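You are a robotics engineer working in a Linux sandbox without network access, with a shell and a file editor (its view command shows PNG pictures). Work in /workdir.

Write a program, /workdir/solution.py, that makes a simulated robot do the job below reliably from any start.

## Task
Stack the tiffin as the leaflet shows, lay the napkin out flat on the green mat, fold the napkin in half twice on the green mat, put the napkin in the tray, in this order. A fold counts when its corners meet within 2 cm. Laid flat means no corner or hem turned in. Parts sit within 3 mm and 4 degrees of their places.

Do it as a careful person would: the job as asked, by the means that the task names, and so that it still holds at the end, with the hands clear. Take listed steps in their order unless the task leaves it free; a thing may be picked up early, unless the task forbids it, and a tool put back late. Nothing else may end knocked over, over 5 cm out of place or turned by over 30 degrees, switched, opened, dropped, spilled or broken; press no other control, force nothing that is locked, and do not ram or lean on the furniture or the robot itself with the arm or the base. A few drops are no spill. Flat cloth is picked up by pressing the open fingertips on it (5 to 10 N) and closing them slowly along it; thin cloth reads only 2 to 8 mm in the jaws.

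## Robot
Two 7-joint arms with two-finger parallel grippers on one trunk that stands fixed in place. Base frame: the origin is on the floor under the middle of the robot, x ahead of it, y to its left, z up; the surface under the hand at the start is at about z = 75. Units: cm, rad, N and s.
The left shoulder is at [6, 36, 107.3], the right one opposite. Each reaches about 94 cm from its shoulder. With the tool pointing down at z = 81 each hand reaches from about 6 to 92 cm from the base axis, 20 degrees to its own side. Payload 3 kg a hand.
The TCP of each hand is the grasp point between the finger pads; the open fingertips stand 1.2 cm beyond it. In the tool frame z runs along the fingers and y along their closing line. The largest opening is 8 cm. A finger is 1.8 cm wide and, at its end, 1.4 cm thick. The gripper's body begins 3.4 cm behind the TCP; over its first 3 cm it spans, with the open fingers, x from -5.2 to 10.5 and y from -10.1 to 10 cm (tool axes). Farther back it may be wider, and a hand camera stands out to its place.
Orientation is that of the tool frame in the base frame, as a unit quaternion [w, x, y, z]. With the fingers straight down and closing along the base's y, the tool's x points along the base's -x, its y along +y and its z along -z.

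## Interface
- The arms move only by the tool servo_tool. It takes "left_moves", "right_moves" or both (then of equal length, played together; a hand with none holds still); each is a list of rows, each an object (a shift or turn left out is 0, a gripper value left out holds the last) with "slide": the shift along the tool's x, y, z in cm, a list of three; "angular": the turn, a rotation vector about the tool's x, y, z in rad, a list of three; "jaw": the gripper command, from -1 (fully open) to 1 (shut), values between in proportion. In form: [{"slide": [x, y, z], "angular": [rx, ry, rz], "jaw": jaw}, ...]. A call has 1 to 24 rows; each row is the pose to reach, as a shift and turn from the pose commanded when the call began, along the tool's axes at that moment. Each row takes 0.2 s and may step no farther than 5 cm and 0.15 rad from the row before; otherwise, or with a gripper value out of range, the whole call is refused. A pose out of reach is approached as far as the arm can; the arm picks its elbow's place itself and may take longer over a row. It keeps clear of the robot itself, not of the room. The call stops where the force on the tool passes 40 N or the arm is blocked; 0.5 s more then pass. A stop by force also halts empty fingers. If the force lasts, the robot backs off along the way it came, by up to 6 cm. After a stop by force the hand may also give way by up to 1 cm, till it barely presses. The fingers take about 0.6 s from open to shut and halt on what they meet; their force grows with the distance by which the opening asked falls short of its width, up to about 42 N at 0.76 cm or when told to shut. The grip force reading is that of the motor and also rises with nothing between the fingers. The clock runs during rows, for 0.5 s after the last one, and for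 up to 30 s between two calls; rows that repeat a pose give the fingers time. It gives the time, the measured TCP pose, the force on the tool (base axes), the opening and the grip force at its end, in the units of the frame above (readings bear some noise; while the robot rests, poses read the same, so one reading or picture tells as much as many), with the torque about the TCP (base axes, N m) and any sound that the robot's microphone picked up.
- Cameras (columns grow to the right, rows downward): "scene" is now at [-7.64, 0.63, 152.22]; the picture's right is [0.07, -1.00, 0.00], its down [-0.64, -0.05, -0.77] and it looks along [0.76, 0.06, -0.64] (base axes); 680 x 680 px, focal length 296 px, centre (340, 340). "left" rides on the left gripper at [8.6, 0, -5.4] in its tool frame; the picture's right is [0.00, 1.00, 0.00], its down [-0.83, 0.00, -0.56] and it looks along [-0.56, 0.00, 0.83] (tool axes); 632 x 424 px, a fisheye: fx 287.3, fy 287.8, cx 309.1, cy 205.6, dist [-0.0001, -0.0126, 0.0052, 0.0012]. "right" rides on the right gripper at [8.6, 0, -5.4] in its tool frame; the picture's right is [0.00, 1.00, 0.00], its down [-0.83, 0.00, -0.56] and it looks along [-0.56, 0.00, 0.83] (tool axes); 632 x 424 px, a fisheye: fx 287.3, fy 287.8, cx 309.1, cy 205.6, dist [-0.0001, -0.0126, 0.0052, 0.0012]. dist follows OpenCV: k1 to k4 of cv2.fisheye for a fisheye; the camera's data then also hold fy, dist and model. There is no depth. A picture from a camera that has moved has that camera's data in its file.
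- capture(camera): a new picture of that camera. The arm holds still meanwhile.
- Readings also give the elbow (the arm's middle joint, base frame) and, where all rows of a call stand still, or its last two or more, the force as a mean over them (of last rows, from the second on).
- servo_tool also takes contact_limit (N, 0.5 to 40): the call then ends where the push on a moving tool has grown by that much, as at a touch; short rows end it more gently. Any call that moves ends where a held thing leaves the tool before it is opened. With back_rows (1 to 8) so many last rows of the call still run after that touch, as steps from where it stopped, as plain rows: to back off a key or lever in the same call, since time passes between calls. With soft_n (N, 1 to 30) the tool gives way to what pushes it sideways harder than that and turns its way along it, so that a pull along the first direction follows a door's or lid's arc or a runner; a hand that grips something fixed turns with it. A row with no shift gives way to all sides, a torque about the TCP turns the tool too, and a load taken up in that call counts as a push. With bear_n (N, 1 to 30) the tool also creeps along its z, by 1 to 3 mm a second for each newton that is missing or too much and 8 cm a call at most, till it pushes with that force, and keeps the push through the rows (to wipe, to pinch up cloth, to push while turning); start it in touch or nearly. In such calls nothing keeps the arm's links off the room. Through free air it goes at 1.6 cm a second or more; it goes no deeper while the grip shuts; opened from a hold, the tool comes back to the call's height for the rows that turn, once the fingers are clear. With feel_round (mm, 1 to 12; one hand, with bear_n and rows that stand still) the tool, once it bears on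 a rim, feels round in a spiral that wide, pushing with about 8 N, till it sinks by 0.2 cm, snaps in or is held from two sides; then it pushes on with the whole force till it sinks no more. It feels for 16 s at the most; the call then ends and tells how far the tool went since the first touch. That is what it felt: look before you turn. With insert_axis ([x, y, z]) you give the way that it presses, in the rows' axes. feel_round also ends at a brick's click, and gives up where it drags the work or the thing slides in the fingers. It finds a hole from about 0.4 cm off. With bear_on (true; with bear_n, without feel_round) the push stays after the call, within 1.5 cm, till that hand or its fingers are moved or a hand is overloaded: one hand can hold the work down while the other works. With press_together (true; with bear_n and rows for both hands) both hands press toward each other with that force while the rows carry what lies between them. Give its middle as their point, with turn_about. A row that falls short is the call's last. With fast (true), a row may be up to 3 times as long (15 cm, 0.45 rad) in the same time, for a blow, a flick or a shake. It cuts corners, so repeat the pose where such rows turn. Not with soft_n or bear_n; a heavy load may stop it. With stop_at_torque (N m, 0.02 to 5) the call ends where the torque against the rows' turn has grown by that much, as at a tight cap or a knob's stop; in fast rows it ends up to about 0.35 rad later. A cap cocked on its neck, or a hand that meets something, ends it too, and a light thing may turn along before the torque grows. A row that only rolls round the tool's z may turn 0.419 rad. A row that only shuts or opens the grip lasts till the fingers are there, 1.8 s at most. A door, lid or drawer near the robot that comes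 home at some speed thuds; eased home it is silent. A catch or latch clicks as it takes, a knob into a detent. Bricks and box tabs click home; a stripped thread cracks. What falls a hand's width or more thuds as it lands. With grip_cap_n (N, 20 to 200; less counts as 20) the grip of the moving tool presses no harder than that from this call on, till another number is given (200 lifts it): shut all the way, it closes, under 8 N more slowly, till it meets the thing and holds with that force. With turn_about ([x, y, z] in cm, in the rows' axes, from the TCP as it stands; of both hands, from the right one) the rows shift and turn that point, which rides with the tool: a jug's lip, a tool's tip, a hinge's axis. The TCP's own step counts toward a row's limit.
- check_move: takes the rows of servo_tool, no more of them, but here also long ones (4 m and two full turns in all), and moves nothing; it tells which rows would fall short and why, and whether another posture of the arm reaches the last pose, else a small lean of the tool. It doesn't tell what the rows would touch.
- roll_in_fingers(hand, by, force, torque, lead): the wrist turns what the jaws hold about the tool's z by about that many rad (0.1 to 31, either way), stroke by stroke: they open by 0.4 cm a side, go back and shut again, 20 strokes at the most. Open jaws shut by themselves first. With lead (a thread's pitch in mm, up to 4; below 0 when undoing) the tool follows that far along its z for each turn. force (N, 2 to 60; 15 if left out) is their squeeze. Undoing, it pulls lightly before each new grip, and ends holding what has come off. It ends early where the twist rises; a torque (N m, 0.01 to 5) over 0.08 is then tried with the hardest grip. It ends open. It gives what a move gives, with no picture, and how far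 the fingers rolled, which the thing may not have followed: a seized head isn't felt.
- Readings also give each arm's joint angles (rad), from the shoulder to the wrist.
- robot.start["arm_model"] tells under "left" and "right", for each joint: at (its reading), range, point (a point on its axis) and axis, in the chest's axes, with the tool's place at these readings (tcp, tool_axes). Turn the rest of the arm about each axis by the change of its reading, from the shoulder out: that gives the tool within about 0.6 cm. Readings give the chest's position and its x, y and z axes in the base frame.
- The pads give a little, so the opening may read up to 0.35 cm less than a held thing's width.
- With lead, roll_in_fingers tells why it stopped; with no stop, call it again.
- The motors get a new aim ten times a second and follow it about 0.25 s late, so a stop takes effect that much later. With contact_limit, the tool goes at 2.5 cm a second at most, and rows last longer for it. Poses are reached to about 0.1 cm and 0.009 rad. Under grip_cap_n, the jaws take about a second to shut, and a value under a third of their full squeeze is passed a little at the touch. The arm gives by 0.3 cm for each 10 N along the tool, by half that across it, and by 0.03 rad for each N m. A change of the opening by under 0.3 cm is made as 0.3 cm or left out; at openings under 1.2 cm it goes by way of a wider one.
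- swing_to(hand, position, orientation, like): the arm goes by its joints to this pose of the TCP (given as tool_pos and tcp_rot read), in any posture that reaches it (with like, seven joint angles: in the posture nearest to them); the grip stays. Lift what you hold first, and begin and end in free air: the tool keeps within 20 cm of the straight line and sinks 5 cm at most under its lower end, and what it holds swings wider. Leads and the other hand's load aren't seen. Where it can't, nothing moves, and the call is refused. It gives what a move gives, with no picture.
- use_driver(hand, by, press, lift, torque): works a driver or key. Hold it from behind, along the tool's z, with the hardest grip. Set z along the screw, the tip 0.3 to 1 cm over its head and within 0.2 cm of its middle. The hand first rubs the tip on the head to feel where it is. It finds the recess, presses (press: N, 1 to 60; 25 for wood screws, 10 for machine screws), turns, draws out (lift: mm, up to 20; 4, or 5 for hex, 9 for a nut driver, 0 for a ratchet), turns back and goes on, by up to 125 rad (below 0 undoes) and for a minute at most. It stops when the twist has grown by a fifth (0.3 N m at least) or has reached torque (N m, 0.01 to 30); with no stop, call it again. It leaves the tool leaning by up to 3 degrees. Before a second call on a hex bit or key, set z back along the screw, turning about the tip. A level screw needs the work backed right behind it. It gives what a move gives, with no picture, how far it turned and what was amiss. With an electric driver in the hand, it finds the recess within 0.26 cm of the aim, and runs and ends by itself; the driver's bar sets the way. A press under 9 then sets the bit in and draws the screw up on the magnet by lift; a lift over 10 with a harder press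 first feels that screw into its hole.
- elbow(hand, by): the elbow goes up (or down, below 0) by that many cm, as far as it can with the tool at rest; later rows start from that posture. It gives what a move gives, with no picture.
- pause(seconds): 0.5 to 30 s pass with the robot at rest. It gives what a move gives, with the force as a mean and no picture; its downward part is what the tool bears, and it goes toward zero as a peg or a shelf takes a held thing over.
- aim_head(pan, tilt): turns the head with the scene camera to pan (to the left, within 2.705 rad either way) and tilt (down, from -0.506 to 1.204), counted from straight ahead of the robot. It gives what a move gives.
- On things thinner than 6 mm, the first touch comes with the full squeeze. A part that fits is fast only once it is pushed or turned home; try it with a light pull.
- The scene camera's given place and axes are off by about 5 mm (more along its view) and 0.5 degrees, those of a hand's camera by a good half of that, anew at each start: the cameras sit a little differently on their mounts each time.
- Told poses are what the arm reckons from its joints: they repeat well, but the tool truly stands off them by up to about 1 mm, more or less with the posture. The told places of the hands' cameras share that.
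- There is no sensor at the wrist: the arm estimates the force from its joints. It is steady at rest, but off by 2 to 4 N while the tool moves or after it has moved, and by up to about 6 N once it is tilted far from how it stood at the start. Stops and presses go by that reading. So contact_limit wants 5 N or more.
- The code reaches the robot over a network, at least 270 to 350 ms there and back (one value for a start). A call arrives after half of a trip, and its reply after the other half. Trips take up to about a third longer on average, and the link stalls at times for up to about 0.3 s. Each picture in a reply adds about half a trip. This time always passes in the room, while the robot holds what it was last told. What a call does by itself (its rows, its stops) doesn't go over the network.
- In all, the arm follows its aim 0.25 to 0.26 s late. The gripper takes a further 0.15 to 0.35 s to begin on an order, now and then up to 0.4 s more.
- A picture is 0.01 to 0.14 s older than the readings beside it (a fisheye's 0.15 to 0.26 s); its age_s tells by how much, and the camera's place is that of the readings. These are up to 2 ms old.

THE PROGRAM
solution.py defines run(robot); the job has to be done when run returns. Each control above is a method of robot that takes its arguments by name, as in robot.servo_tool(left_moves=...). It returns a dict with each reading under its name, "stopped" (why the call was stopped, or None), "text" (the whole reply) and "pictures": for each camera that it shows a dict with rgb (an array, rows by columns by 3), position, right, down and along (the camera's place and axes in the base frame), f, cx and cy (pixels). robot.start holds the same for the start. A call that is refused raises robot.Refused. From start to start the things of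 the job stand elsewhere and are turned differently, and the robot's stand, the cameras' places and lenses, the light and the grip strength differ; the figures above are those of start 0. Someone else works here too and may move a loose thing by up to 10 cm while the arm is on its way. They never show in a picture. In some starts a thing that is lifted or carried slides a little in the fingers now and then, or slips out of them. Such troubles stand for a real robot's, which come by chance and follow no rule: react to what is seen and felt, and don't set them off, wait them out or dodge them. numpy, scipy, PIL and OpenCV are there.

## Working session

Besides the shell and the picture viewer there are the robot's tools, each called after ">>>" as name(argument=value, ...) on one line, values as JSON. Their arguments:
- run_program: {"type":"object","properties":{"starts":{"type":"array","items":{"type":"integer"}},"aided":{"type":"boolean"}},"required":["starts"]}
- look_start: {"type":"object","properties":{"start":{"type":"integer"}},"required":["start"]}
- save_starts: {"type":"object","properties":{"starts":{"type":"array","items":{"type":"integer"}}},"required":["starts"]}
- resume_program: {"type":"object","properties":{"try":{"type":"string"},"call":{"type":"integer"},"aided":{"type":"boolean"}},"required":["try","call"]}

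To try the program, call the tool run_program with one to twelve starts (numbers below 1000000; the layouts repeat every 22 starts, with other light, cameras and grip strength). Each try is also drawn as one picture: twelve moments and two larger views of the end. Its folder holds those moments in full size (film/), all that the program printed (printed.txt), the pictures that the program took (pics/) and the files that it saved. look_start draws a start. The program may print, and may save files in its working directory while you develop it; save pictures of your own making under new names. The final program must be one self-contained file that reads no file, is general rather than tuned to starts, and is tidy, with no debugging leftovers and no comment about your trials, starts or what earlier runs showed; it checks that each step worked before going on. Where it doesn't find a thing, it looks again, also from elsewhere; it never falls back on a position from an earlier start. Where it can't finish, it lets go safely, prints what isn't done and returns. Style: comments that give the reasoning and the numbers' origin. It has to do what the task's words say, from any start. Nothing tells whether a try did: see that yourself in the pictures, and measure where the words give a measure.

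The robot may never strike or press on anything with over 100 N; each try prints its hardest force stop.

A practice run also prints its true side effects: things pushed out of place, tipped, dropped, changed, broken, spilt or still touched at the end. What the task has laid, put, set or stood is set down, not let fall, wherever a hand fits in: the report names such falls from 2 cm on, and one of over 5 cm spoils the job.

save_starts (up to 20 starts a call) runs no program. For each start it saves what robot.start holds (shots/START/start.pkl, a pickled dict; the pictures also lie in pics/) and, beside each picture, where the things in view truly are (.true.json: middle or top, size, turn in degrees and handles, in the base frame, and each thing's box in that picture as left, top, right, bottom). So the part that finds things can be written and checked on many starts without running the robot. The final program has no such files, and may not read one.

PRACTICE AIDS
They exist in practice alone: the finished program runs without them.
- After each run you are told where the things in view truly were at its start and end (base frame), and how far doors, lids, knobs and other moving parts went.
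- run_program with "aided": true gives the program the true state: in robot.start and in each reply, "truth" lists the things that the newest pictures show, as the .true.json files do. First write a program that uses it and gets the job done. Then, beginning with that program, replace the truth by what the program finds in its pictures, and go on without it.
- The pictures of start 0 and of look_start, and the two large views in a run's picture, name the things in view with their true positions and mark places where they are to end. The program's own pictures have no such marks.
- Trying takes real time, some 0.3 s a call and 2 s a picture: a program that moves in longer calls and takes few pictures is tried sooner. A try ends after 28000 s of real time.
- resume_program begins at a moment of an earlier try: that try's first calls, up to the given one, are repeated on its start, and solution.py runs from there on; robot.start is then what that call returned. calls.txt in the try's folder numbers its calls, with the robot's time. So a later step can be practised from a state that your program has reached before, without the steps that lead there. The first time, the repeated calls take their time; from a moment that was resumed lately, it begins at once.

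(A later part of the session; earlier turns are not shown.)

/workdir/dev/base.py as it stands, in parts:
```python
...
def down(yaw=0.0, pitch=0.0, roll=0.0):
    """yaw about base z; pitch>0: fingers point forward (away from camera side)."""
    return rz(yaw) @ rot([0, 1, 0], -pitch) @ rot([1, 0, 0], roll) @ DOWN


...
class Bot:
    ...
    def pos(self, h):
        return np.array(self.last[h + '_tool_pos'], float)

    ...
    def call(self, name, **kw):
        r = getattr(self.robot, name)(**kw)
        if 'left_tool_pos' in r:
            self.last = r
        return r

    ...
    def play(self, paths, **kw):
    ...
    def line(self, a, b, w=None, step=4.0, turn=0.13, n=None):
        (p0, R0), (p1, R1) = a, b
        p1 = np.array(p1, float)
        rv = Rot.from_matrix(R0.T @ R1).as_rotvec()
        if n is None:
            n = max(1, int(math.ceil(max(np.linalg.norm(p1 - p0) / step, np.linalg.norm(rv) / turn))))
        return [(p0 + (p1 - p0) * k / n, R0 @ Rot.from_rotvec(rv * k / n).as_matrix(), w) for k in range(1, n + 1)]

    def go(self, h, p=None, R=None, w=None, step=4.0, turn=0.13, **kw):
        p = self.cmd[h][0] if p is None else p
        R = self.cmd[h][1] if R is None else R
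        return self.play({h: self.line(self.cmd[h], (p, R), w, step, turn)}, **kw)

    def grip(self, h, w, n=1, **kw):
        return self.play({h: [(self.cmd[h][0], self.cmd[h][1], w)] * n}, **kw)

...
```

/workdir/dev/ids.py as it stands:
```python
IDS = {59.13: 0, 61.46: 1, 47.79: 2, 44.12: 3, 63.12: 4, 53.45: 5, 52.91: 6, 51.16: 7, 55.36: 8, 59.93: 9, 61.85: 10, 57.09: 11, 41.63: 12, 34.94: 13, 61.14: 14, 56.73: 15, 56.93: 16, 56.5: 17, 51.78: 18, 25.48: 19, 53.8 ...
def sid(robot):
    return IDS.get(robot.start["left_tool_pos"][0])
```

>>> run_program(starts=[0,2,3], aided=true)

```text
start 0: the program ran to its end; ended at 44 s after 22 calls; force stops 0; side effects: tf napkin is still touched; picture: runs/006_start0/film.png
truly, at the start (base frame, cm): rice tin middle [54.9, 39.4, 77.3], turned -90.0 degrees; dal tin middle [72.2, 27.0, 77.3], turned -91.0 degrees; stew tin middle [66.4, 43.2, 77.3], turned -89.0 degrees; tiffin lid middle [85.0, 38.6, 76.7], turned -87.0 degrees; napkin middle [84.3, -33.9, 76.7], its own corners [[83.0, -24.0, 75.3], [88.5, -30.8, 75.1], [91.6, -40.3, 75.1], [76.8, -33.1, 75.1]], 26% lying open; green mat top [66.5, 2.5, 75.2], turned 90.0 degrees; tray top [56.5, -30.0, 75.5], turned -106.0 degrees; tiffin carrier middle [58.7, 27.0, 82.0], turned -90.0 degrees; tray middle [56.5, -30.0, 76.4], turned -106.0 degrees; spice scoop middle [59.0, 58.0, 75.5], turned -20.0 degrees; salt cup middle [58.0, 66.5, 77.0], turned -90.0 degrees
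truly, at the end (base frame, cm): rice tin middle [54.9, 39.4, 77.3], turned -90.0 degrees; dal tin middle [72.2, 27.0, 77.3], turned -91.0 degrees; stew tin middle [66.4, 43.2, 77.3], turned -89.0 degrees; tiffin lid middle [85.0, 38.6, 76.7], turned -87.0 degrees; napkin middle [60.7, -8.9, 100.7], its own corners [[59.2, -7.3, 120.0], [56.5, -11.0, 95.2], [61.6, -10.9, 82.4], [58.0, -6.8, 96.4]], 9% lying open; green mat top [66.5, 2.5, 75.2], turned 90.0 degrees; tray top [56.5, -30.0, 75.5], turned -106.0 degrees; tiffin carrier middle [58.7, 27.0, 82.0], turned -90.0 degrees; tiffin leaflet middle [93.7, 4.5, 88.3], turned -90.0 degrees
   NAP  [[83.0, -24.0, 75.3], [88.5, -30.8, 75.1], [91.6, -40.3, 75.1], [76.8, -33.1, 75.1]] open 0.26 top 80.7 sides [ 8.7 10.  16.5 11. ]
touch t 11.9 pos [84.05, -25.29, 76.4] F [0.1, -0.8, 2.1] T [0.16, 0.21, 0.03] w 4.0 gf 0.4 stop stopped in row 4 (right hand): the force on the tool changed by as much as was asked; the commanded pose now lies on the row's line, as far along as the tool got
pinched t 16.0 pos [84.09, -25.25, 76.37] F [0.3, -1.0, 5.4] T [0.27, 0.03, 0.04] w 0.81 gf 40.9 stop None
up t 17.9 pos [83.86, -25.26, 85.62] F [0.0, -2.2, 0.2] T [0.42, -0.07, 0.06] w 0.78 gf 40.1 stop None
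   NAP up [[83.6, -23.9, 85.8], [87.6, -29.1, 75.1], [91.7, -40.3, 75.1], [76.4, -33.2, 75.0]] open 0.26 top 85.9 sides [12.6 11.9 16.9 16. ]
   NAP hang -90 [[59.9, -9.3, 119.9], [65.5, -7.5, 95.5], [59.3, -3.3, 82.7], [55.7, -8.0, 97.4]] open 0.11 top 119.9 sides [25.1 14.8 15.8 22.9]
   NAP hang -45 [[60.8, -9.0, 119.9], [63.5, -3.7, 95.5], [56.2, -4.6, 82.8], [57.4, -11.4, 97.4]] open 0.11 top 119.9 sides [25.1 14.7 16.2 22.9]
   NAP hang 0 [[61.1, -8.1, 119.9], [59.3, -2.4, 95.4], [54.8, -8.4, 82.7], [59.9, -12.3, 97.4]] open 0.11 top 119.9 sides [25.2 14.7 16.  22.9]
   NAP hang 45 [[60.7, -7.3, 119.9], [55.7, -4.3, 95.4], [56.3, -11.8, 82.7], [62.5, -11.3, 97.3]] open 0.11 top 119.9 sides [25.2 14.8 15.9 23. ]
   NAP hang 90 [[59.9, -7.0, 119.9], [54.2, -8.8, 95.4], [60.3, -13.0, 82.6], [64.0, -8.3, 97.3]] open 0.11 top 119.9 sides [25.2 14.8 15.9 23. ]
   NAP hang 135 [[59.2, -7.3, 120.0], [57.0, -13.2, 95.6], [63.3, -9.9, 82.4], [57.7, -8.0, 96.3]] open 0.11 top 120.0 sides [25.2 15.  15.1 23.8]

start 2: the program ran to its end; ended at 40 s after 22 calls; force stops 0; side effects: tf napkin is still touched; picture: runs/006_start2/film.png
truly, at the start (base frame, cm): rice tin middle [56.4, 43.0, 77.3], turned -68.0 degrees; dal tin middle [72.5, 27.0, 77.3], turned -90.0 degrees; stew tin middle [70.7, 41.3, 77.3], turned -95.0 degrees; tiffin lid middle [84.5, 35.0, 76.7], turned -77.0 degrees; napkin middle [84.3, -33.9, 76.7], its own corners [[83.0, -24.0, 75.3], [88.5, -30.8, 75.1], [91.6, -40.3, 75.1], [76.8, -33.1, 75.1]], 26% lying open; green mat top [66.5, 2.5, 75.2], turned 90.0 degrees; tray top [59.4, -30.8, 75.5], turned -108.0 degrees; tray middle [59.4, -30.8, 76.4], turned -108.0 degrees; tiffin carrier middle [58.7, 27.0,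 82.0], turned -90.0 degrees
truly, at the end (base frame, cm): rice tin middle [56.4, 43.0, 77.3], turned -68.0 degrees; dal tin middle [72.5, 27.0, 77.3], turned -90.0 degrees; stew tin middle [70.7, 41.3, 77.3], turned -95.0 degrees; tiffin lid middle [84.5, 35.0, 76.7], turned -77.0 degrees; napkin middle [59.4, -7.1, 99.0], its own corners [[59.8, -7.6, 119.4], [59.5, -13.6, 94.9], [60.6, -5.0, 80.7], [56.7, -9.5, 93.7]], 13% lying open; green mat top [66.5, 2.5, 75.2], turned 90.0 degrees; tray top [59.4, -30.8, 75.5], turned -108.0 degrees; tiffin carrier middle [58.7, 27.0, 82.0], turned -90.0 degrees; tiffin leaflet middle [93.7, 4.5, 88.3], turned -90.0 degrees
   NAP  [[83.0, -24.0, 75.3], [88.5, -30.8, 75.1], [91.6, -40.3, 75.1], [76.8, -33.1, 75.1]] open 0.26 top 80.7 sides [ 8.7 10.  16.5 11. ]
touch t 8.7 pos [83.33, -24.32, 76.43] F [1.0, 0.6, 1.3] T [-0.12, 0.05, -0.01] w 4.0 gf 0.0 stop stopped in row 5 (right hand): the force on the tool changed by as much as was asked; the commanded pose now lies on the row's line, as far along as the tool got
pinched t 13.3 pos [83.36, -24.32, 76.41] F [1.3, 0.4, 6.1] T [-0.12, 0.12, 0.01] w 0.14 gf 42.0 stop None
up t 15.3 pos [83.27, -24.28, 85.61] F [-0.5, 0.0, 0.0] T [-0.04, 0.05, 0.1] w 0.13 gf 41.8 stop None
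   NAP up [[83.5, -24.0, 85.2], [87.4, -27.9, 75.1], [91.6, -40.3, 75.1], [75.3, -34.1, 75.0]] open 0.28 top 85.2 sides [11.5 13.1 17.4 16.5]
   NAP hang -90 [[60.1, -8.3, 119.3], [65.8, -6.4, 94.6], [57.8, -8.8, 80.7], [63.3, -10.4, 93.9]] open 0.13 top 119.3 sides [25.4 16.2 14.4 25.7]
   NAP hang -45 [[60.4, -8.2, 119.3], [60.5, -1.8, 94.9], [59.6, -10.6, 80.7], [63.2, -5.6, 93.6]] open 0.13 top 119.3 sides [25.2 16.7 14.3 26. ]
   NAP hang 0 [[60.6, -7.9, 119.3], [56.0, -3.9, 94.8], [62.1, -10.1, 80.6], [60.7, -4.3, 93.6]] open 0.14 top 119.3 sides [25.2 16.7 14.3 26. ]
   NAP hang 45 [[60.4, -7.7, 119.3], [54.3, -7.2, 94.8], [62.8, -8.3, 80.7], [58.4, -4.6, 93.7]] open 0.13 top 119.3 sides [25.3 16.5 14.2 25.9]
   NAP hang 90 [[60.1, -7.5, 119.4], [55.5, -11.5, 94.9], [62.4, -6.3, 80.7], [56.6, -6.7, 93.7]] open 0.13 top 119.4 sides [25.2 16.6 14.2 25.9]
   NAP hang 135 [[59.8, -7.6, 119.4], [60.4, -13.5, 94.9], [60.3, -5.0, 80.7], [57.0, -9.7, 93.6]] open 0.13 top 119.4 sides [25.2 16.5 14.1 26. ]

start 3: the program ran to its end; ended at 45 s after 22 calls; force stops 0; side effects: tf napkin is still touched; picture: runs/006_start3/film.png
truly, at the start (base frame, cm): rice tin middle [53.2, 43.3, 77.3], turned -68.0 degrees; dal tin middle [71.3, 28.1, 77.3], turned -91.0 degrees; stew tin middle [69.2, 44.3, 77.3], turned -98.0 degrees; tiffin lid middle [86.0, 34.3, 76.7], turned -83.0 degrees; napkin middle [84.3, -33.9, 76.7], its own corners [[83.0, -24.0, 75.3], [88.5, -30.8, 75.1], [91.6, -40.3, 75.1], [76.8, -33.1, 75.1]], 26% lying open; green mat top [66.5, 2.5, 75.2], turned 90.0 degrees; tray top [59.9, -28.2, 75.5], turned -92.0 degrees; tiffin carrier middle [58.7, 27.0, 82.0], turned -90.0 degrees; tray middle [59.9, -28.2, 76.4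], turned -92.0 degrees; tiffin leaflet middle [93.7, 4.5, 88.3], turned -90.0 degrees; spice scoop middle [59.0, 58.0, 75.5], turned -20.0 degrees
truly, at the end (base frame, cm): rice tin middle [53.2, 43.3, 77.3], turned -68.0 degrees; dal tin middle [71.3, 28.1, 77.3], turned -91.0 degrees; stew tin middle [69.2, 44.3, 77.3], turned -98.0 degrees; tiffin lid middle [86.0, 34.3, 76.7], turned -83.0 degrees; napkin middle [61.9, -9.9, 105.0], its own corners [[59.2, -7.0, 119.5], [59.1, -12.3, 104.2], [57.4, -8.0, 88.3], [60.3, -14.0, 97.0]], 12% lying open; green mat top [66.5, 2.5, 75.2], turned 90.0 degrees; tray top [59.9, -28.2, 75.5], turned -92.0 degrees; tiffin carrier middle [58.7, 27.0, 82.0], turned -90.0 degrees; tiffin leaflet middle [93.7, 4.5, 88.3], turned -90.0 degrees
   NAP  [[83.0, -24.0, 75.3], [88.5, -30.8, 75.1], [91.6, -40.3, 75.1], [76.8, -33.1, 75.1]] open 0.26 top 80.7 sides [ 8.7 10.  16.5 11. ]
touch t 8.9 pos [83.23, -25.36, 76.42] F [0.6, 0.4, 0.2] T [0.21, -0.21, 0.04] w 4.0 gf 0.3 stop stopped in row 5 (right hand): the force on the tool changed by as much as was asked; the commanded pose now lies on the row's line, as far along as the tool got
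pinched t 17.2 pos [83.27, -25.38, 76.38] F [0.4, 0.6, 5.9] T [0.1, -0.23, -0.11] w 0.37 gf 4.1 stop None
up t 19.0 pos [83.13, -25.3, 85.66] F [0.3, -0.5, -0.2] T [0.29, -0.04, 0.0] w 0.19 gf 24.9 stop None
   NAP up [[83.2, -23.5, 85.4], [84.9, -26.9, 75.1], [91.7, -40.0, 75.1], [75.7, -32.8, 75.1]] open 0.26 top 85.9 sides [11.  14.8 17.5 15.8]
   NAP hang -90 [[60.2, -9.8, 119.5], [63.9, -6.2, 104.4], [60.5, -10.4, 88.4], [64.5, -4.0, 97.1]] open 0.12 top 119.7 sides [16.  16.9 11.5 23.5]
   NAP hang -45 [[61.3, -9.2, 119.5], [61.1, -4.1, 104.3], [62.8, -8.5, 88.4], [59.8, -2.4, 97.0]] open 0.12 top 119.7 sides [16.  16.6 11.  23.6]
   NAP hang 0 [[61.7, -8.0, 119.5], [58.0, -4.6, 104.3], [62.1, -6.7, 88.4], [55.9, -4.3, 97.0]] open 0.12 top 119.7 sides [16.  16.6 10.9 23.5]
   NAP hang 45 [[61.2, -7.0, 119.5], [56.2, -7.0, 104.3], [60.4, -5.7, 88.4], [54.5, -8.3, 97.0]] open 0.12 top 119.7 sides [16.  16.5 10.7 23.5]
   NAP hang 90 [[60.2, -6.6, 119.5], [56.8, -10.6, 104.2], [58.0, -6.5, 88.3], [56.7, -12.9, 96.9]] open 0.12 top 119.7 sides [16.2 16.5 10.8 23.7]
   NAP hang 135 [[59.2, -7.0, 119.5], [59.3, -12.3, 104.2], [57.7, -8.0, 88.2], [60.6, -13.9, 96.9]] open 0.12 top 119.7 sides [16.2 16.6 10.9 23.7]
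```

```bash
cd /workdir; ls -l --time-style=full-iso runs/*/film.png; cat > dev/crop.py <<'EOF'
import sys
from PIL import Image, ImageDraw
out=sys.argv[1]; cols=int(sys.argv[2]); sc=float(sys.argv[3]); box=eval(sys.argv[4]); fs=sys.argv[5:]
ims=[]
for f in fs:
    im=Image.open(f).convert('RGB')
    if f.endswith(('left.png','right.png')): im=im.rotate(180)
    im=im.crop(box)
    im=im.resize((int(im.width*sc),int(im.height*sc)),Image.LANCZOS)
    p=f.split('/'); ImageDraw.Draw(im).text((3,3),p[-3]+' '+p[-1][:-4],fill=(255,255,0))
    ims.append(im)
w=max(i.width for i in ims);h=max(i.height for i in ims)
W=Image.new('RGB',(w*cols,h*((len(ims)+cols-1)//cols)))
for k,i in enumerate(ims): W.paste(i,((k%cols)*w,(k//cols)*h))
W.save(out)
EOF
F=""; for R in $(ls -d runs/* | tail -3); do F="$F $(ls $R/pics/*.png | sed -n '5,11p')"; done; python3 dev/crop.py v/a.png 7 1.3 "(230,30,410,424)" $F
```

```text
-rw-r--r-- 1 agent agent 909920 1970-01-01 00:00:00.000000000 +0000 runs/003_start0/film.png
-rw-r--r-- 1 agent agent 945789 1970-01-01 00:00:00.000000000 +0000 runs/004_start0/film.png
-rw-r--r-- 1 agent agent 976576 1970-01-01 00:00:00.000000000 +0000 runs/005_start0/film.png
-rw-r--r-- 1 agent agent 854990 1970-01-01 00:00:00.000000000 +0000 runs/006_start0/film.png
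-rw-r--r-- 1 agent agent 866164 1970-01-01 00:00:00.000000000 +0000 runs/006_start2/film.png
-rw-r--r-- 1 agent agent 874536 1970-01-01 00:00:00.000000000 +0000 runs/006_start3/film.png
```

View /workdir/v/a.png

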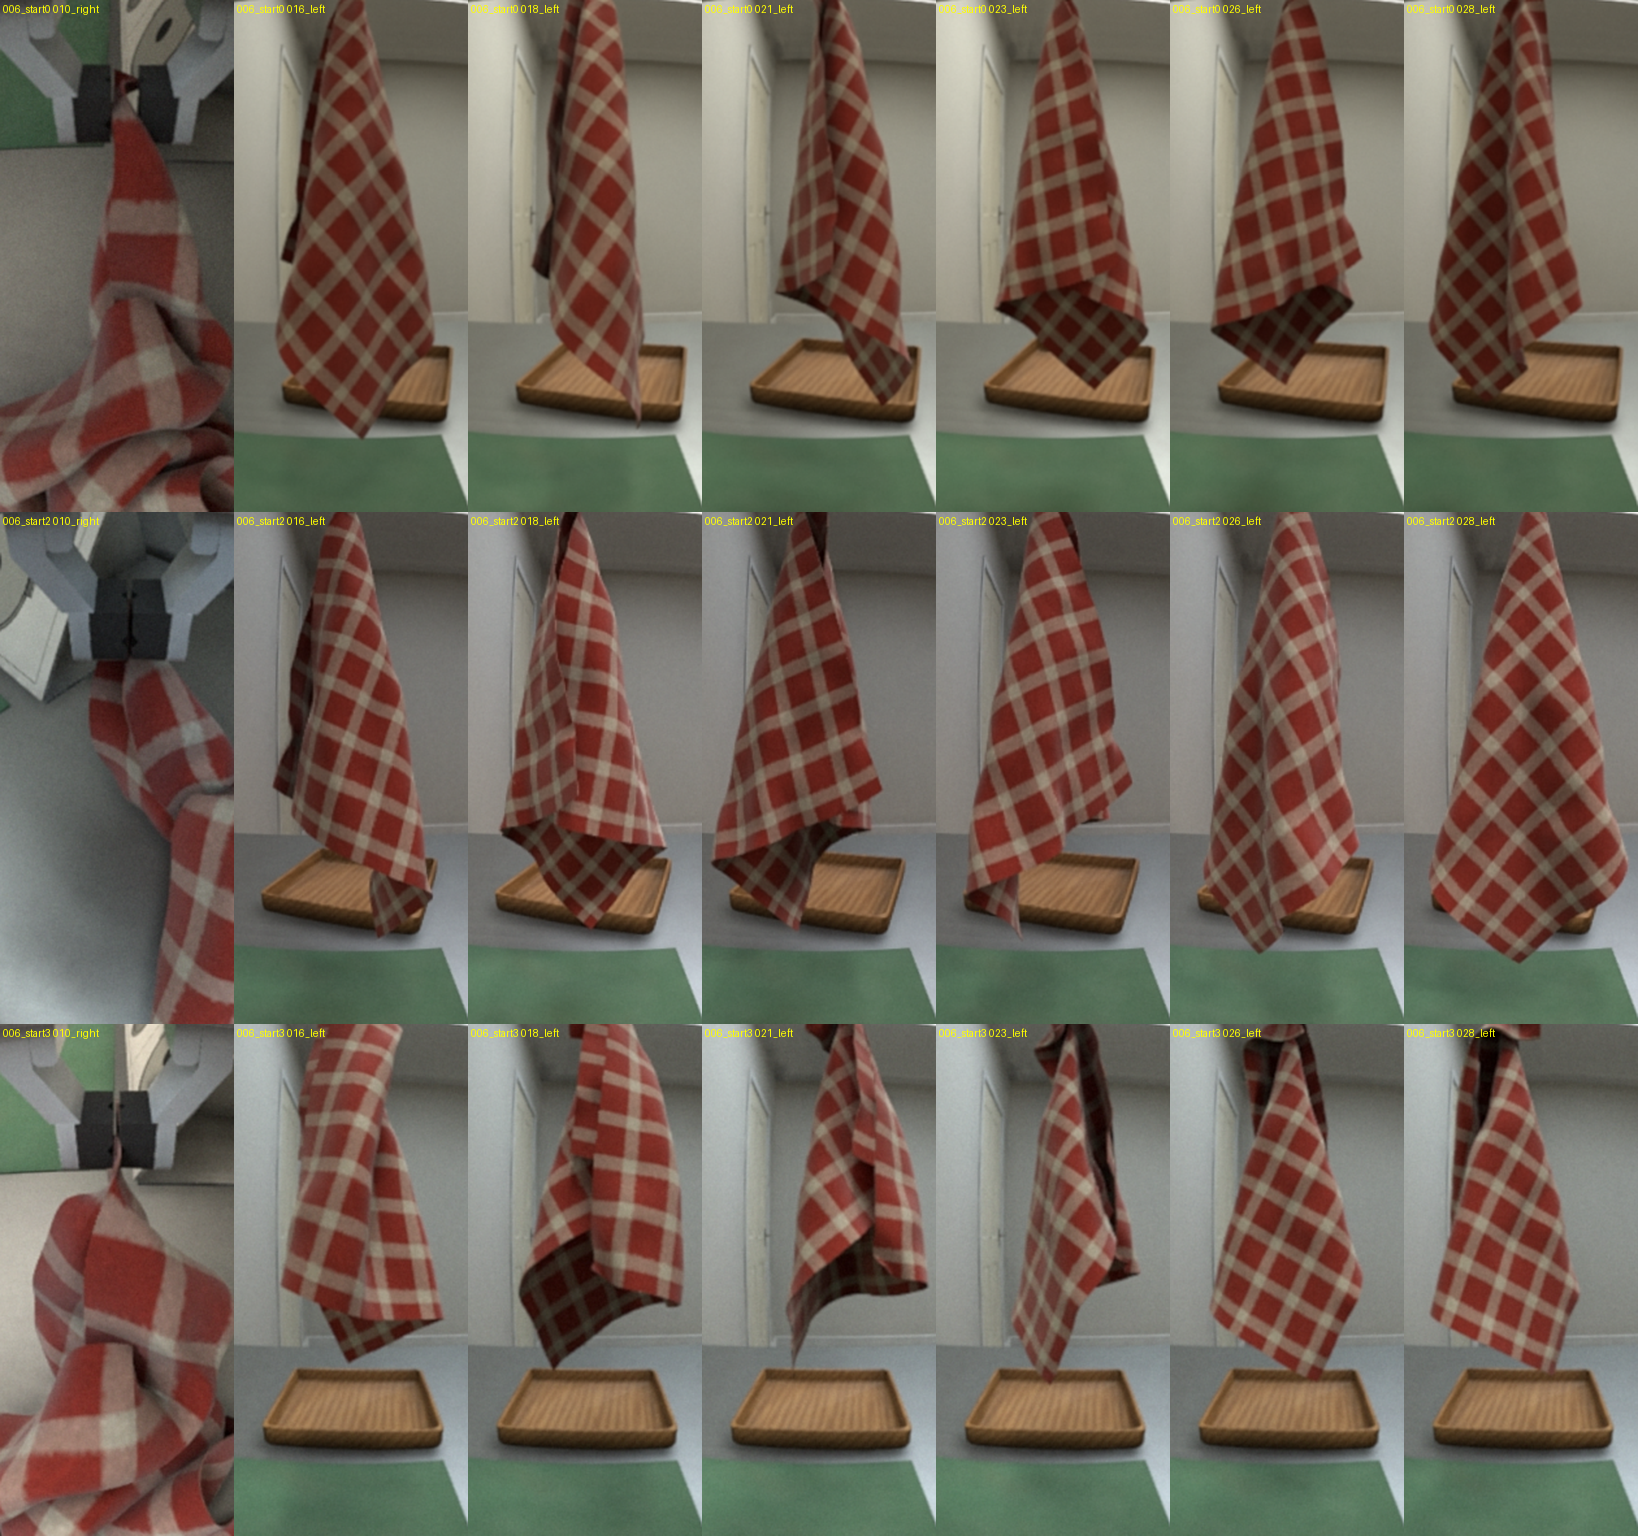

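```bash
cd /workdir; cat > dev/aid.py <<'EOF'
def log(*a):
    with open('log.txt', 'a') as f:
        print(*a, file=f)

def say(b, tag, h):
    r = b.last
    log(tag, h, 't', r['time_s'], 'pos', r[h + '_tool_pos'], 'F', r[h + '_wrist_force'], 'w', r[h + '_gripper_width'], 'gf', r[h + '_finger_force'], 'stop', (r['stopped'] or '')[:70])

def truth(r, name, key='centre'):
    for t in r.get('truth', []):
        if t['name'] == name and key in t:
            return t

def nap(b, cam, tag=''):
    r = b.robot.capture(camera=cam)
    t = truth(r, 'napkin')
    if t:
        c = np.array(t['own_corners'])
        log('   NAP', tag, t['own_corners'], 'open', t['lies_open'], 'top', t['top_z'], 'sides', np.round(np.linalg.norm(c - np.roll(c, -1, 0), axis=1), 1))
        return c
    log('   NAP', tag, 'not seen')

def pinch(b, spots, z=75.0, w=4.0, f=6, rows=8, hover=83):
    """spots: {hand: (xy, yaw)}"""
    b.play({h: b.line(b.cmd[h], ([*xy, max(hover, b.cmd[h][0][2])], down(yaw)), w) for h, (xy, yaw) in spots.items()})
    b.play({h: b.line(b.cmd[h], ([*xy, z + 2.2], down(yaw)), w, step=3) for h, (xy, yaw) in spots.items()})
    for h, (xy, yaw) in spots.items():
        b.go(h, [*xy, z + 0.6], step=0.3, contact_limit=5); say(b, 'touch', h)
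        p, R = b.cmd[h]
        b.play({h: [(p, R, w * (1 - k / rows)) for k in range(0, rows + 1)] + [(p, R, 0)] * 3}, bear_n=f); say(b, 'pinched', h)

def via(b, h, pts, step=4.0):
    out, a = [], b.cmd[h]
    for p, R in pts:
        out += b.line(a, (p, R), None, step); a = (np.array(p, float), R)
    return out

def both(b, pts, step=3.0):
    """pts: list of ((pl, Rl), (pr, Rr))"""
    L, Rr, a, c = [], [], b.cmd['left'], b.cmd['right']
    for l, r in pts:
        n = max(len(b.line(a, l, None, step)), len(b.line(c, r, None, step)))
        L += b.line(a, l, n=n); Rr += b.line(c, r, n=n)
        a, c = (np.array(l[0], float), l[1]), (np.array(r[0], float), r[1])
    return b.play({'left': L, 'right': Rr})

def wrap(a, lo):
    return (a - lo) % math.pi + lo
EOF
cat > dev/e5.py <<'EOF'
def run(robot):
    b = Bot(robot)
    s = sid(robot)
    P = math.pi
    c = np.array(truth(robot.start, 'napkin')['own_corners'])
    dy = truth(robot.start, 'green mat', 'top')['top'][1] - 2.5
    V = {0: ((80.8, -43.0), (0, -1), 4), 2: ((78.1, -38.3), (-0.85, -0.53), 4), 7: ((75.5, -33.8), (-1, 0.15), 4), 4: ((91.3, -40.0), (0.7, -0.7), 4),
         8: ((84, -35), (0, 1), 6), 10: ((83.3, -24.3), (-0.7, 0.7), 4), 6: ((80.8, -43.0), (0, -1), 4), 9: ((78.1, -38.3), (-0.85, -0.53), 4)}
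    q, n, w = V[s]
    yaw = wrap(math.atan2(n[1], n[0]) - P / 2, -P / 2 + 0.1)
    h = 'right'
    both(b, [(([55, 40 + dy, 104], down(0)), ([76, -34 + dy, 97], down(0)))])
    c2 = nap(b, h)
    g = np.array(q) + c2[0, :2] - [83, -24]
    pinch(b, {h: (g, yaw)}, w=w)
    b.play({h: via(b, h, [([*g, 86], down(yaw)), ([72, -25 + dy, 116], down(yaw)), ([68, 12 + dy, 116], down(0))])})
    b.call('pause', seconds=1)
    c = nap(b, 'scene', 'hang')
    k = int(np.argmin(c[:, 2])); L = 116 - c[k, 2]
    log('hang', L, k)
    y0 = 12 + dy
    b.play({h: via(b, h, [([68, y0 + 2, 75.5 + L], down(0)), ([68, y0 - L + 7, 75 + 10], down(0))], 2.5)})
    b.go('left', [64, y0 + 2, 100], down(0, -0.2))
    c = nap(b, 'left', 'trail')
    d = c[k, :2] - b.pos(h)[:2]; d /= np.linalg.norm(d)
    yl = wrap(math.atan2(d[1], d[0]) - P / 2, -P / 2)
    pinch(b, {'left': (c[k, :2] - 0.5 * d, yl)}, z=75.2)
    nap(b, 'left', 'tip')
    D = L - 3.5
    yL, yR = 14 + dy, 14 + dy - D
    R0 = down(0)
    both(b, [((b.pos('left') + [0, 0, 10], R0), (b.pos(h) + [0, 0, 2], R0)), (([66, yL, 104], R0), ([66, yR, 104], R0))])
    say(b, 'stretched', 'left'); say(b, 'stretched', h)
    b.call('pause', seconds=1)
    nap(b, 'scene', 'two')
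    both(b, [(([40, yL + 2, 80], R0), ([40, yR + 2, 80], R0)), (([36, yL + 4, 77.5], R0), ([36, yR + 4, 77.5], R0))], 2)
    b.grip(h, 3, 3)
    b.play({h: via(b, h, [(b.pos(h) + [0, 0, 10], R0), ([54, -8 + dy, 105], down(0, -0.37))])})
    c = nap(b, h, 'triangle')
    j = max([(k + 1) % 4, (k - 1) % 4], key=lambda j: c[j, 0] + 0.5 * c[j, 1])
    e1 = c[k, :2] - c[j, :2]; e1 /= np.linalg.norm(e1)
    e2 = np.array([-e1[1], e1[0]]); 
    if e2[0] > 0: e2 = -e2
    d = -(e1 + e2) / 2 ** 0.5
    yr = wrap(math.atan2(d[1], d[0]) - P / 2, -0.3)
    log('corner', j, c[j], d, yr)
    # the left hand makes room by leaning out
    b.go(h, [c[j, 0], c[j, 1] - 5, 100], down(yr))
    pinch(b, {h: (c[j, :2] - 0.5 * d, yr)}, z=75.2)
    R9 = down(P / 2)
    both(b, [((b.pos('left') + [0, 0, 12], R0), (b.pos(h) + [0, 0, 12], down(yr))), (([66, 14 + dy, 108], R9), ([66, -10 + dy, 108], R9))])
    say(b, 'stretched', 'left'); say(b, 'stretched', h)
    b.call('pause', seconds=1)
    nap(b, 'scene', 'open')
    both(b, [(([82, 14 + dy, 106], R9), ([82, -10 + dy, 106], R9)), (([56, 14 + dy, 80], R9), ([56, -10 + dy, 80], R9)), (([52.5, 14 + dy, 76.8], R9), ([52.5, -10 + dy, 76.8], R9))], 2)
    b.play({hh: [(*b.cmd[hh], 3)] * 4 for hh in ('left', 'right')})
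    both(b, [(([51, 14 + dy, 96], R9), ([51, -10 + dy, 96], R9)), (([45, 36 + dy, 104], R0), ([68, 2.5 + dy, 108], down(0, -0.37)))])
    b.grip(h, 8, 2)
    nap(b, h, 'flat')
EOF
cat dev/base.py dev/aid.py dev/ids.py dev/e5.py > solution.py
```

```text
(no output)
```

>>> run_program(starts=[0,2,7,4,8,10], aided=true)

```text
start 0: the program crashed; ended at 34 s after 16 calls; force stops 0; side effects: tf napkin is still touched; picture: runs/007_start0/film.png
truly, at the start (base frame, cm): rice tin middle [54.9, 39.4, 77.3], turned -90.0 degrees; dal tin middle [72.2, 27.0, 77.3], turned -91.0 degrees; stew tin middle [66.4, 43.2, 77.3], turned -89.0 degrees; tiffin lid middle [85.0, 38.6, 76.7], turned -87.0 degrees; napkin middle [84.3, -33.9, 76.7], its own corners [[83.0, -24.0, 75.3], [88.5, -30.8, 75.1], [91.6, -40.3, 75.1], [76.8, -33.1, 75.1]], 26% lying open; green mat top [66.5, 2.5, 75.2], turned 90.0 degrees; tray top [56.5, -30.0, 75.5], turned -106.0 degrees; tiffin carrier middle [58.7, 27.0, 82.0], turned -90.0 degrees; tray middle [56.5, -30.0, 76.4], turned -106.0 degrees; spice scoop middle [59.0, 58.0, 75.5], turned -20.0 degrees; salt cup middle [58.0, 66.5, 77.0], turned -90.0 degrees
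truly, at the end (base frame, cm): rice tin middle [54.9, 39.4, 77.3], turned -90.0 degrees; dal tin middle [72.2, 27.0, 77.3], turned -91.0 degrees; stew tin middle [66.4, 43.2, 77.3], turned -89.0 degrees; tiffin lid middle [85.0, 38.6, 76.7], turned -87.0 degrees; napkin middle [69.1, 6.1, 98.1], its own corners [[66.7, 10.6, 82.3], [68.0, 1.9, 86.5], [72.2, 11.0, 106.8], [64.6, 7.3, 99.5]], 12% lying open; green mat top [66.5, 2.5, 75.2], turned 90.0 degrees; tray top [56.5, -30.0, 75.5], turned -106.0 degrees; tiffin carrier middle [58.7, 27.0, 82.0], turned -90.0 degrees; tiffin leaflet middle [93.7, 4.5, 88.3], turned -90.0 degrees
Traceback (most recent call last):
  File "solution.py", line 190, in run
    pinch(b, {'left': (c[k, :2] - 0.5 * d, yl)}, z=75.2)
    ~~~~~^^^^^^^^^^^^^^^^^^^^^^^^^^^^^^^^^^^^^^^^^^^^^^^
  File "solution.py", line 140, in pinch
    b.go(h, [*xy, z + 0.6], step=0.3, contact_limit=5); say(b, 'touch', h)
    ~~~~^^^^^^^^^^^^^^^^^^^^^^^^^^^^^^^^^^^^^^^^^^^^^^
  File "solution.py", line 102, in go
    return self.play({h: self.line(self.cmd[h], (p, R), w, step, turn)}, **kw)
           ~~~~~~~~~^^^^^^^^^^^^^^^^^^^^^^^^^^^^^^^^^^^^^^^^^^^^^^^^^^^^^^^^^^
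  File "solution.py", line 82, in play
    r = self.call('servo_tool', **{h + '_moves': self.rows(h, v) for h, v in part.items()}, **kw)
  File "solution.py", line 61, in call
    r = getattr(self.robot, name)(**kw)
Refused: row 1 steps farther than a row can; nothing moved

start 2: the program crashed; ended at 34 s after 16 calls; force stops 0; side effects: tf napkin is still touched; picture: runs/007_start2/film.png
truly, at the start (base frame, cm): rice tin middle [56.4, 43.0, 77.3], turned -68.0 degrees; dal tin middle [72.5, 27.0, 77.3], turned -90.0 degrees; stew tin middle [70.7, 41.3, 77.3], turned -95.0 degrees; tiffin lid middle [84.5, 35.0, 76.7], turned -77.0 degrees; napkin middle [84.3, -33.9, 76.7], its own corners [[83.0, -24.0, 75.3], [88.5, -30.8, 75.1], [91.6, -40.3, 75.1], [76.8, -33.1, 75.1]], 26% lying open; green mat top [66.5, 2.5, 75.2], turned 90.0 degrees; tray top [59.4, -30.8, 75.5], turned -108.0 degrees; tray middle [59.4, -30.8, 76.4], turned -108.0 degrees; tiffin carrier middle [58.7, 27.0, 82.0], turned -90.0 degrees
truly, at the end (base frame, cm): rice tin middle [56.4, 43.0, 77.3], turned -68.0 degrees; dal tin middle [72.5, 27.0, 77.3], turned -90.0 degrees; stew tin middle [70.7, 41.3, 77.3], turned -95.0 degrees; tiffin lid middle [84.5, 35.0, 76.7], turned -77.0 degrees; napkin middle [68.8, 7.9, 96.7], its own corners [[61.0, 9.1, 84.9], [71.9, 13.1, 81.8], [77.6, 1.3, 98.0], [67.2, 4.0, 108.5]], 15% lying open; green mat top [66.5, 2.5, 75.2], turned 90.0 degrees; tray top [59.4, -30.8, 75.5], turned -108.0 degrees; tiffin carrier middle [58.7, 27.0, 82.0], turned -90.0 degrees; tiffin leaflet middle [93.7, 4.5, 88.3], turned -90.0 degrees; spice scoop middle [59.0, 58.0, 75.5], turned -20.0 degrees
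Traceback (most recent call last):
  File "solution.py", line 190, in run
    pinch(b, {'left': (c[k, :2] - 0.5 * d, yl)}, z=75.2)
    ~~~~~^^^^^^^^^^^^^^^^^^^^^^^^^^^^^^^^^^^^^^^^^^^^^^^
  File "solution.py", line 140, in pinch
    b.go(h, [*xy, z + 0.6], step=0.3, contact_limit=5); say(b, 'touch', h)
    ~~~~^^^^^^^^^^^^^^^^^^^^^^^^^^^^^^^^^^^^^^^^^^^^^^
  File "solution.py", line 102, in go
    return self.play({h: self.line(self.cmd[h], (p, R), w, step, turn)}, **kw)
           ~~~~~~~~~^^^^^^^^^^^^^^^^^^^^^^^^^^^^^^^^^^^^^^^^^^^^^^^^^^^^^^^^^^
  File "solution.py", line 82, in play
    r = self.call('servo_tool', **{h + '_moves': self.rows(h, v) for h, v in part.items()}, **kw)
  File "solution.py", line 61, in call
    r = getattr(self.robot, name)(**kw)
Refused: row 1 steps farther than a row can; nothing moved

start 7: the program crashed; ended at 22 s after 11 calls; force stops 0; side effects: tf napkin is still touched; picture: runs/007_start7/film.png
truly, at the start (base frame, cm): rice tin middle [54.2, 51.7, 77.3], turned -97.0 degrees; dal tin middle [72.5, 37.0, 77.3], turned -90.0 degrees; stew tin middle [68.6, 53.9, 77.3], turned -72.0 degrees; tiffin lid middle [84.0, 49.1, 76.7], turned -97.0 degrees; napkin middle [84.3, -23.9, 76.7], its own corners [[83.0, -14.0, 75.3], [88.5, -20.8, 75.1], [91.6, -30.3, 75.1], [76.8, -23.1, 75.1]], 26% lying open; green mat top [66.5, 12.5, 75.2], turned 90.0 degrees; tray top [52.4, -21.6, 75.5], turned -118.0 degrees; tiffin carrier middle [58.7, 37.0, 82.0], turned -90.0 degrees; tray middle [52.4, -21.6, 76.4], turned -118.0 degrees; spice scoop middle [59.0, 68.0, 75.5], turned -20.0 degrees
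truly, at the end (base frame, cm): rice tin middle [54.2, 51.7, 77.3], turned -97.0 degrees; dal tin middle [72.5, 37.0, 77.3], turned -90.0 degrees; stew tin middle [68.6, 53.9, 77.3], turned -72.0 degrees; tiffin lid middle [84.0, 49.1, 76.7], turned -97.0 degrees; napkin middle [70.2, 2.3, 98.4], its own corners [[68.7, 3.8, 90.9], [73.3, -0.6, 81.4], [67.5, 7.1, 95.1], [69.8, 3.1, 113.3]], 15% lying open; green mat top [66.5, 12.5, 75.2], turned 90.0 degrees; tray top [52.4, -21.6, 75.5], turned -118.0 degrees; tiffin carrier middle [58.7, 37.0, 82.0], turned -90.0 degrees; spice scoop middle [59.0, 68.0, 75.5], turned -20.0 degrees; salt cup middle [58.0, 76.5, 77.0], turned -90.0 degrees; tiffin leaflet middle [92.8, 15.9, 88.3], turned -89.0 degrees; spice box lid middle [73.5, 79.0, 76.8], turned -90.0 degrees
Traceback (most recent call last):
  File "solution.py", line 185, in run
    b.play({h: via(b, h, [([68, y0 + 2, 75.5 + L], down(0)), ([68, y0 - L + 7, 75 + 10], down(0))], 2.5)})
    ~~~~~~^^^^^^^^^^^^^^^^^^^^^^^^^^^^^^^^^^^^^^^^^^^^^^^^^^^^^^^^^^^^^^^^^^^^^^^^^^^^^^^^^^^^^^^^^^^^^^^^
  File "solution.py", line 82, in play
    r = self.call('servo_tool', **{h + '_moves': self.rows(h, v) for h, v in part.items()}, **kw)
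  File "solution.py", line 61, in call
    r = getattr(self.robot, name)(**kw)
Refused: row 1 steps farther than a row can; nothing moved

start 4: the program crashed; ended at 9 s after 6 calls; force stops 0; side effects: none; picture: runs/007_start4/film.png
truly, at the start (base frame, cm): rice tin middle [56.5, 44.5, 77.3], turned -115.0 degrees; dal tin middle [72.5, 27.0, 77.3], turned -90.0 degrees; stew tin middle [70.0, 43.8, 77.3], turned -79.0 degrees; tiffin lid middle [85.9, 33.6, 76.7], turned -106.0 degrees; napkin middle [84.3, -33.9, 76.7], its own corners [[83.0, -24.0, 75.3], [88.5, -30.8, 75.1], [91.6, -40.3, 75.1], [76.8, -33.1, 75.1]], 26% lying open; green mat top [66.5, 2.5, 75.2], turned 90.0 degrees; tray top [54.6, -29.9, 75.5], turned -96.0 degrees; tiffin carrier middle [58.7, 27.0, 82.0], turned -90.0 degrees; tray middle [54.6, -29.9, 76.4], turned -96.0 degrees; spice scoop middle [59.0, 58.0, 75.5], turned -20.0 degrees; tiffin leaflet middle [92.6, 3.3, 88.3], turned -91.0 degrees
truly, at the end (base frame, cm): rice tin middle [56.5, 44.5, 77.3], turned -115.0 degrees; dal tin middle [72.5, 27.0, 77.3], turned -90.0 degrees; stew tin middle [70.0, 43.8, 77.3], turned -79.0 degrees; tiffin lid middle [85.9, 33.6, 76.7], turned -106.0 degrees; napkin middle [84.3, -33.9, 76.7], its own corners [[83.0, -24.0, 75.3], [88.5, -30.8, 75.1], [91.6, -40.3, 75.1], [76.8, -33.1, 75.1]], 26% lying open; green mat top [66.5, 2.5, 75.2], turned 90.0 degrees; tray top [54.6, -29.9, 75.5], turned -96.0 degrees; tiffin carrier middle [58.7, 27.0, 82.0], turned -90.0 degrees; spice scoop middle [59.0, 58.0, 75.5], turned -20.0 degrees; tray middle [54.6, -29.9, 76.4], turned -96.0 degrees; salt cup middle [58.0, 66.5, 77.0], turned -90.0 degrees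; tiffin leaflet middle [92.6, 3.3, 88.3], turned -91.0 degrees; spice box lid middle [73.5, 69.0, 76.8], turned -90.0 degrees
Traceback (most recent call last):
  File "solution.py", line 178, in run
    pinch(b, {h: (g, yaw)}, w=w)
    ~~~~~^^^^^^^^^^^^^^^^^^^^^^^
  File "solution.py", line 140, in pinch
    b.go(h, [*xy, z + 0.6], step=0.3, contact_limit=5); say(b, 'touch', h)
    ~~~~^^^^^^^^^^^^^^^^^^^^^^^^^^^^^^^^^^^^^^^^^^^^^^
  File "solution.py", line 102, in go
    return self.play({h: self.line(self.cmd[h], (p, R), w, step, turn)}, **kw)
           ~~~~~~~~~^^^^^^^^^^^^^^^^^^^^^^^^^^^^^^^^^^^^^^^^^^^^^^^^^^^^^^^^^^
  File "solution.py", line 82, in play
    r = self.call('servo_tool', **{h + '_moves': self.rows(h, v) for h, v in part.items()}, **kw)
  File "solution.py", line 61, in call
    r = getattr(self.robot, name)(**kw)
Refused: row 1 steps farther than a row can; nothing moved

start 8: the program crashed; ended at 34 s after 17 calls; force stops 0; side effects: tf napkin is still touched; picture: runs/007_start8/film.png
truly, at the start (base frame, cm): rice tin middle [56.4, 41.8, 77.3], turned -64.0 degrees; dal tin middle [71.3, 27.9, 77.3], turned -89.0 degrees; stew tin middle [71.3, 40.2, 77.3], turned -90.0 degrees; tiffin lid middle [85.7, 38.0, 76.7], turned -92.0 degrees; napkin middle [84.3, -33.9, 76.7], its own corners [[83.0, -24.0, 75.3], [88.5, -30.8, 75.1], [91.6, -40.3, 75.1], [76.8, -33.1, 75.1]], 26% lying open; green mat top [66.5, 2.5, 75.2], turned 90.0 degrees; tray top [61.4, -33.6, 75.5], turned -87.0 degrees; tiffin carrier middle [58.7, 27.0, 82.0], turned -90.0 degrees; tray middle [61.4, -33.6, 76.4], turned -87.0 degrees; spice scoop middle [59.0, 58.0, 75.5], turned -20.0 degrees; salt cup middle [58.0, 66.5, 77.0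], turned -90.0 degrees
truly, at the end (base frame, cm): rice tin middle [56.4, 41.8, 77.3], turned -64.0 degrees; dal tin middle [71.3, 27.9, 77.3], turned -89.0 degrees; stew tin middle [71.3, 40.2, 77.3], turned -90.0 degrees; tiffin lid middle [85.7, 38.0, 76.7], turned -92.0 degrees; napkin middle [68.7, 7.3, 82.4], its own corners [[70.9, 12.8, 75.3], [69.7, 4.8, 76.5], [74.4, 3.8, 83.1], [63.7, 11.8, 78.7]], 15% lying open; green mat top [66.5, 2.5, 75.2], turned 90.0 degrees; tiffin carrier middle [58.7, 27.0, 82.0], turned -90.0 degrees; tiffin leaflet middle [93.7, 4.5, 88.3], turned -90.0 degrees; tray middle [61.4, -33.6, 76.4], turned -87.0 degrees; spice scoop middle [59.0, 58.0, 75.5], turned -20.0 degrees
Traceback (most recent call last):
  File "solution.py", line 190, in run
    pinch(b, {'left': (c[k, :2] - 0.5 * d, yl)}, z=75.2)
    ~~~~~^^^^^^^^^^^^^^^^^^^^^^^^^^^^^^^^^^^^^^^^^^^^^^^
  File "solution.py", line 140, in pinch
    b.go(h, [*xy, z + 0.6], step=0.3, contact_limit=5); say(b, 'touch', h)
    ~~~~^^^^^^^^^^^^^^^^^^^^^^^^^^^^^^^^^^^^^^^^^^^^^^
  File "solution.py", line 102, in go
    return self.play({h: self.line(self.cmd[h], (p, R), w, step, turn)}, **kw)
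           ~~~~~~~~~^^^^^^^^^^^^^^^^^^^^^^^^^^^^^^^^^^^^^^^^^^^^^^^^^^^^^^^^^^
  File "solution.py", line 82, in play
    r = self.call('servo_tool', **{h + '_moves': self.rows(h, v) for h, v in part.items()}, **kw)
  File "solution.py", line 61, in call
    r = getattr(self.robot, name)(**kw)
Refused: row 1 steps farther than a row can; nothing moved

start 10: the program crashed; ended at 33 s after 16 calls; force stops 0; side effects: tf napkin is still touched; picture: runs/007_start10/film.png
truly, at the start (base frame, cm): rice tin middle [44.8, 36.0, 77.3], turned -104.0 degrees; dal tin middle [71.4, 27.9, 77.3], turned -87.0 degrees; stew tin middle [64.9, 40.9, 77.3], turned -107.0 degrees; tiffin lid middle [81.0, 39.8, 76.7], turned -93.0 degrees; napkin middle [84.3, -33.9, 76.7], its own corners [[83.0, -24.0, 75.3], [88.5, -30.8, 75.1], [91.6, -40.3, 75.1], [76.8, -33.1, 75.1]], 26% lying open; green mat top [66.5, 2.5, 75.2], turned 90.0 degrees; tray top [56.2, -30.4, 75.5], turned -97.0 degrees; tray middle [56.2, -30.4, 76.4], turned -97.0 degrees; tiffin carrier middle [58.7, 27.0, 82.0], turned -90.0 degrees; tiffin leaflet middle [93.2, 4.2, 88.3], turned -90.0 degrees
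truly, at the end (base frame, cm): rice tin middle [44.8, 36.0, 77.3], turned -104.0 degrees; dal tin middle [71.4, 27.9, 77.3], turned -87.0 degrees; stew tin middle [64.9, 40.9, 77.3], turned -107.0 degrees; tiffin lid middle [81.0, 39.8, 76.7], turned -93.0 degrees; napkin middle [70.3, 3.8, 95.1], its own corners [[69.1, 3.6, 115.5], [68.2, 8.7, 90.6], [75.2, 2.4, 77.0], [66.5, 8.4, 89.9]], 13% lying open; green mat top [66.5, 2.5, 75.2], turned 90.0 degrees; tray top [56.2, -30.4, 75.5], turned -97.0 degrees; tiffin carrier middle [58.7, 27.0, 82.0], turned -90.0 degrees; tiffin leaflet middle [93.2, 4.2, 88.3], turned -90.0 degrees
Traceback (most recent call last):
  File "solution.py", line 190, in run
    pinch(b, {'left': (c[k, :2] - 0.5 * d, yl)}, z=75.2)
    ~~~~~^^^^^^^^^^^^^^^^^^^^^^^^^^^^^^^^^^^^^^^^^^^^^^^
  File "solution.py", line 140, in pinch
    b.go(h, [*xy, z + 0.6], step=0.3, contact_limit=5); say(b, 'touch', h)
    ~~~~^^^^^^^^^^^^^^^^^^^^^^^^^^^^^^^^^^^^^^^^^^^^^^
  File "solution.py", line 102, in go
    return self.play({h: self.line(self.cmd[h], (p, R), w, step, turn)}, **kw)
           ~~~~~~~~~^^^^^^^^^^^^^^^^^^^^^^^^^^^^^^^^^^^^^^^^^^^^^^^^^^^^^^^^^^
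  File "solution.py", line 82, in play
    r = self.call('servo_tool', **{h + '_moves': self.rows(h, v) for h, v in part.items()}, **kw)
  File "solution.py", line 61, in call
    r = getattr(self.robot, name)(**kw)
Refused: row 1 steps farther than a row can; nothing moved
```

```bash
cd /workdir; for R in runs/007*; do echo $R; ls $R/pics/*.png | wc -l; grep -E "NAP|hang|pinched|corner" $R/log.txt | cut -c1-190 | tail -n +2; done
```

```text
runs/007_start0
6
touch right t 9.0 pos [80.81, -43.09, 76.35] F [1.5, -2.3, 1.9] w 4.0 gf 0.0 stop stopped in row 6 (right hand): the force on the tool changed by as muc
pinched right t 17.9 pos [80.77, -43.02, 76.34] F [0.9, -2.2, 6.0] w 0.31 gf 5.2 stop 
   NAP hang [[67.0, 7.5, 84.4], [69.0, -0.7, 88.8], [71.1, 8.9, 109.0], [65.1, 4.7, 101.7]] open 0.11 top 116.3 sides [ 9.5 22.5 10.3 17.6]
hang 31.599999999999994 0
   NAP trail [[66.6, 10.2, 82.2], [68.3, 1.7, 86.5], [71.5, 11.2, 106.8], [64.6, 7.1, 99.5]] open 0.12 top 114.1 sides [ 9.7 22.6 10.8 17.7]
runs/007_start10
6
touch right t 9.1 pos [83.28, -24.36, 76.48] F [0.1, 0.8, 1.8] w 4.0 gf 0.5 stop stopped in row 5 (right hand): the force on the tool changed by as muc
pinched right t 14.5 pos [83.32, -24.35, 76.45] F [0.6, 0.4, 6.8] w 0.16 gf 23.0 stop 
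   NAP hang [[69.3, 3.3, 115.7], [69.3, 9.4, 90.9], [75.6, 1.9, 77.2], [67.5, 9.3, 90.2]] open 0.13 top 115.7 sides [25.5 16.8 17.  26.3]
hang 38.8 2
   NAP trail [[69.1, 3.6, 115.6], [68.5, 8.9, 90.6], [75.1, 2.0, 77.0], [66.8, 8.7, 89.9]] open 0.13 top 115.6 sides [25.6 16.6 16.7 26.3]
runs/007_start2
6
touch right t 9.4 pos [78.13, -38.3, 76.33] F [0.1, 1.1, 1.0] w 4.0 gf 0.1 stop stopped in row 6 (right hand): the force on the tool changed by as muc
pinched right t 18.0 pos [78.2, -38.33, 76.32] F [0.5, 1.7, 6.3] w 0.24 gf 5.5 stop 
   NAP hang [[61.4, 5.1, 89.1], [74.1, 6.9, 85.8], [75.7, -4.6, 102.1], [67.5, 0.1, 112.7]] open 0.15 top 115.7 sides [13.2 20.  14.2 24.9]
hang 30.200000000000003 1
   NAP trail [[61.0, 8.7, 84.9], [72.2, 12.0, 81.6], [77.8, 1.7, 98.1], [67.3, 4.0, 108.5]] open 0.14 top 111.5 sides [12.1 20.2 15.  24.9]
runs/007_start4
4
runs/007_start7
5
touch right t 9.9 pos [75.54, -23.8, 76.43] F [1.2, 0.2, 0.8] w 4.0 gf 0.1 stop stopped in row 6 (right hand): the force on the tool changed by as muc
pinched right t 13.6 pos [75.58, -23.78, 76.41] F [0.6, -0.3, 6.2] w 0.2 gf 42.4 stop 
   NAP hang [[68.8, 4.4, 91.0], [73.2, -0.9, 81.6], [68.0, 7.0, 95.4], [69.8, 2.7, 113.5]] open 0.15 top 116.1 sides [11.7 16.7 18.7 22.6]
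hang 34.400000000000006 1
runs/007_start8
6
touch right t 7.6 pos [83.95, -35.0, 76.89] F [-1.1, 0.9, -0.4] w 6.01 gf 0.0 stop stopped in row 4 (right hand): the force on the tool changed by as muc
pinched right t 12.4 pos [84.08, -35.0, 76.85] F [-0.8, 0.4, 6.3] w 0.79 gf 18.0 stop 
   NAP hang [[72.0, 7.1, 104.3], [70.5, 1.1, 107.1], [75.5, 0.4, 113.6], [64.6, 8.3, 109.3]] open 0.14 top 118.8 sides [ 6.8  8.2 14.1  9. ]
hang 11.700000000000003 0
   NAP trail [[70.9, 12.8, 75.3], [69.7, 4.8, 76.5], [74.4, 3.8, 83.1], [63.6, 11.7, 78.7]] open 0.16 top 88.3 sides [ 8.2  8.2 14.1  8.1]
```

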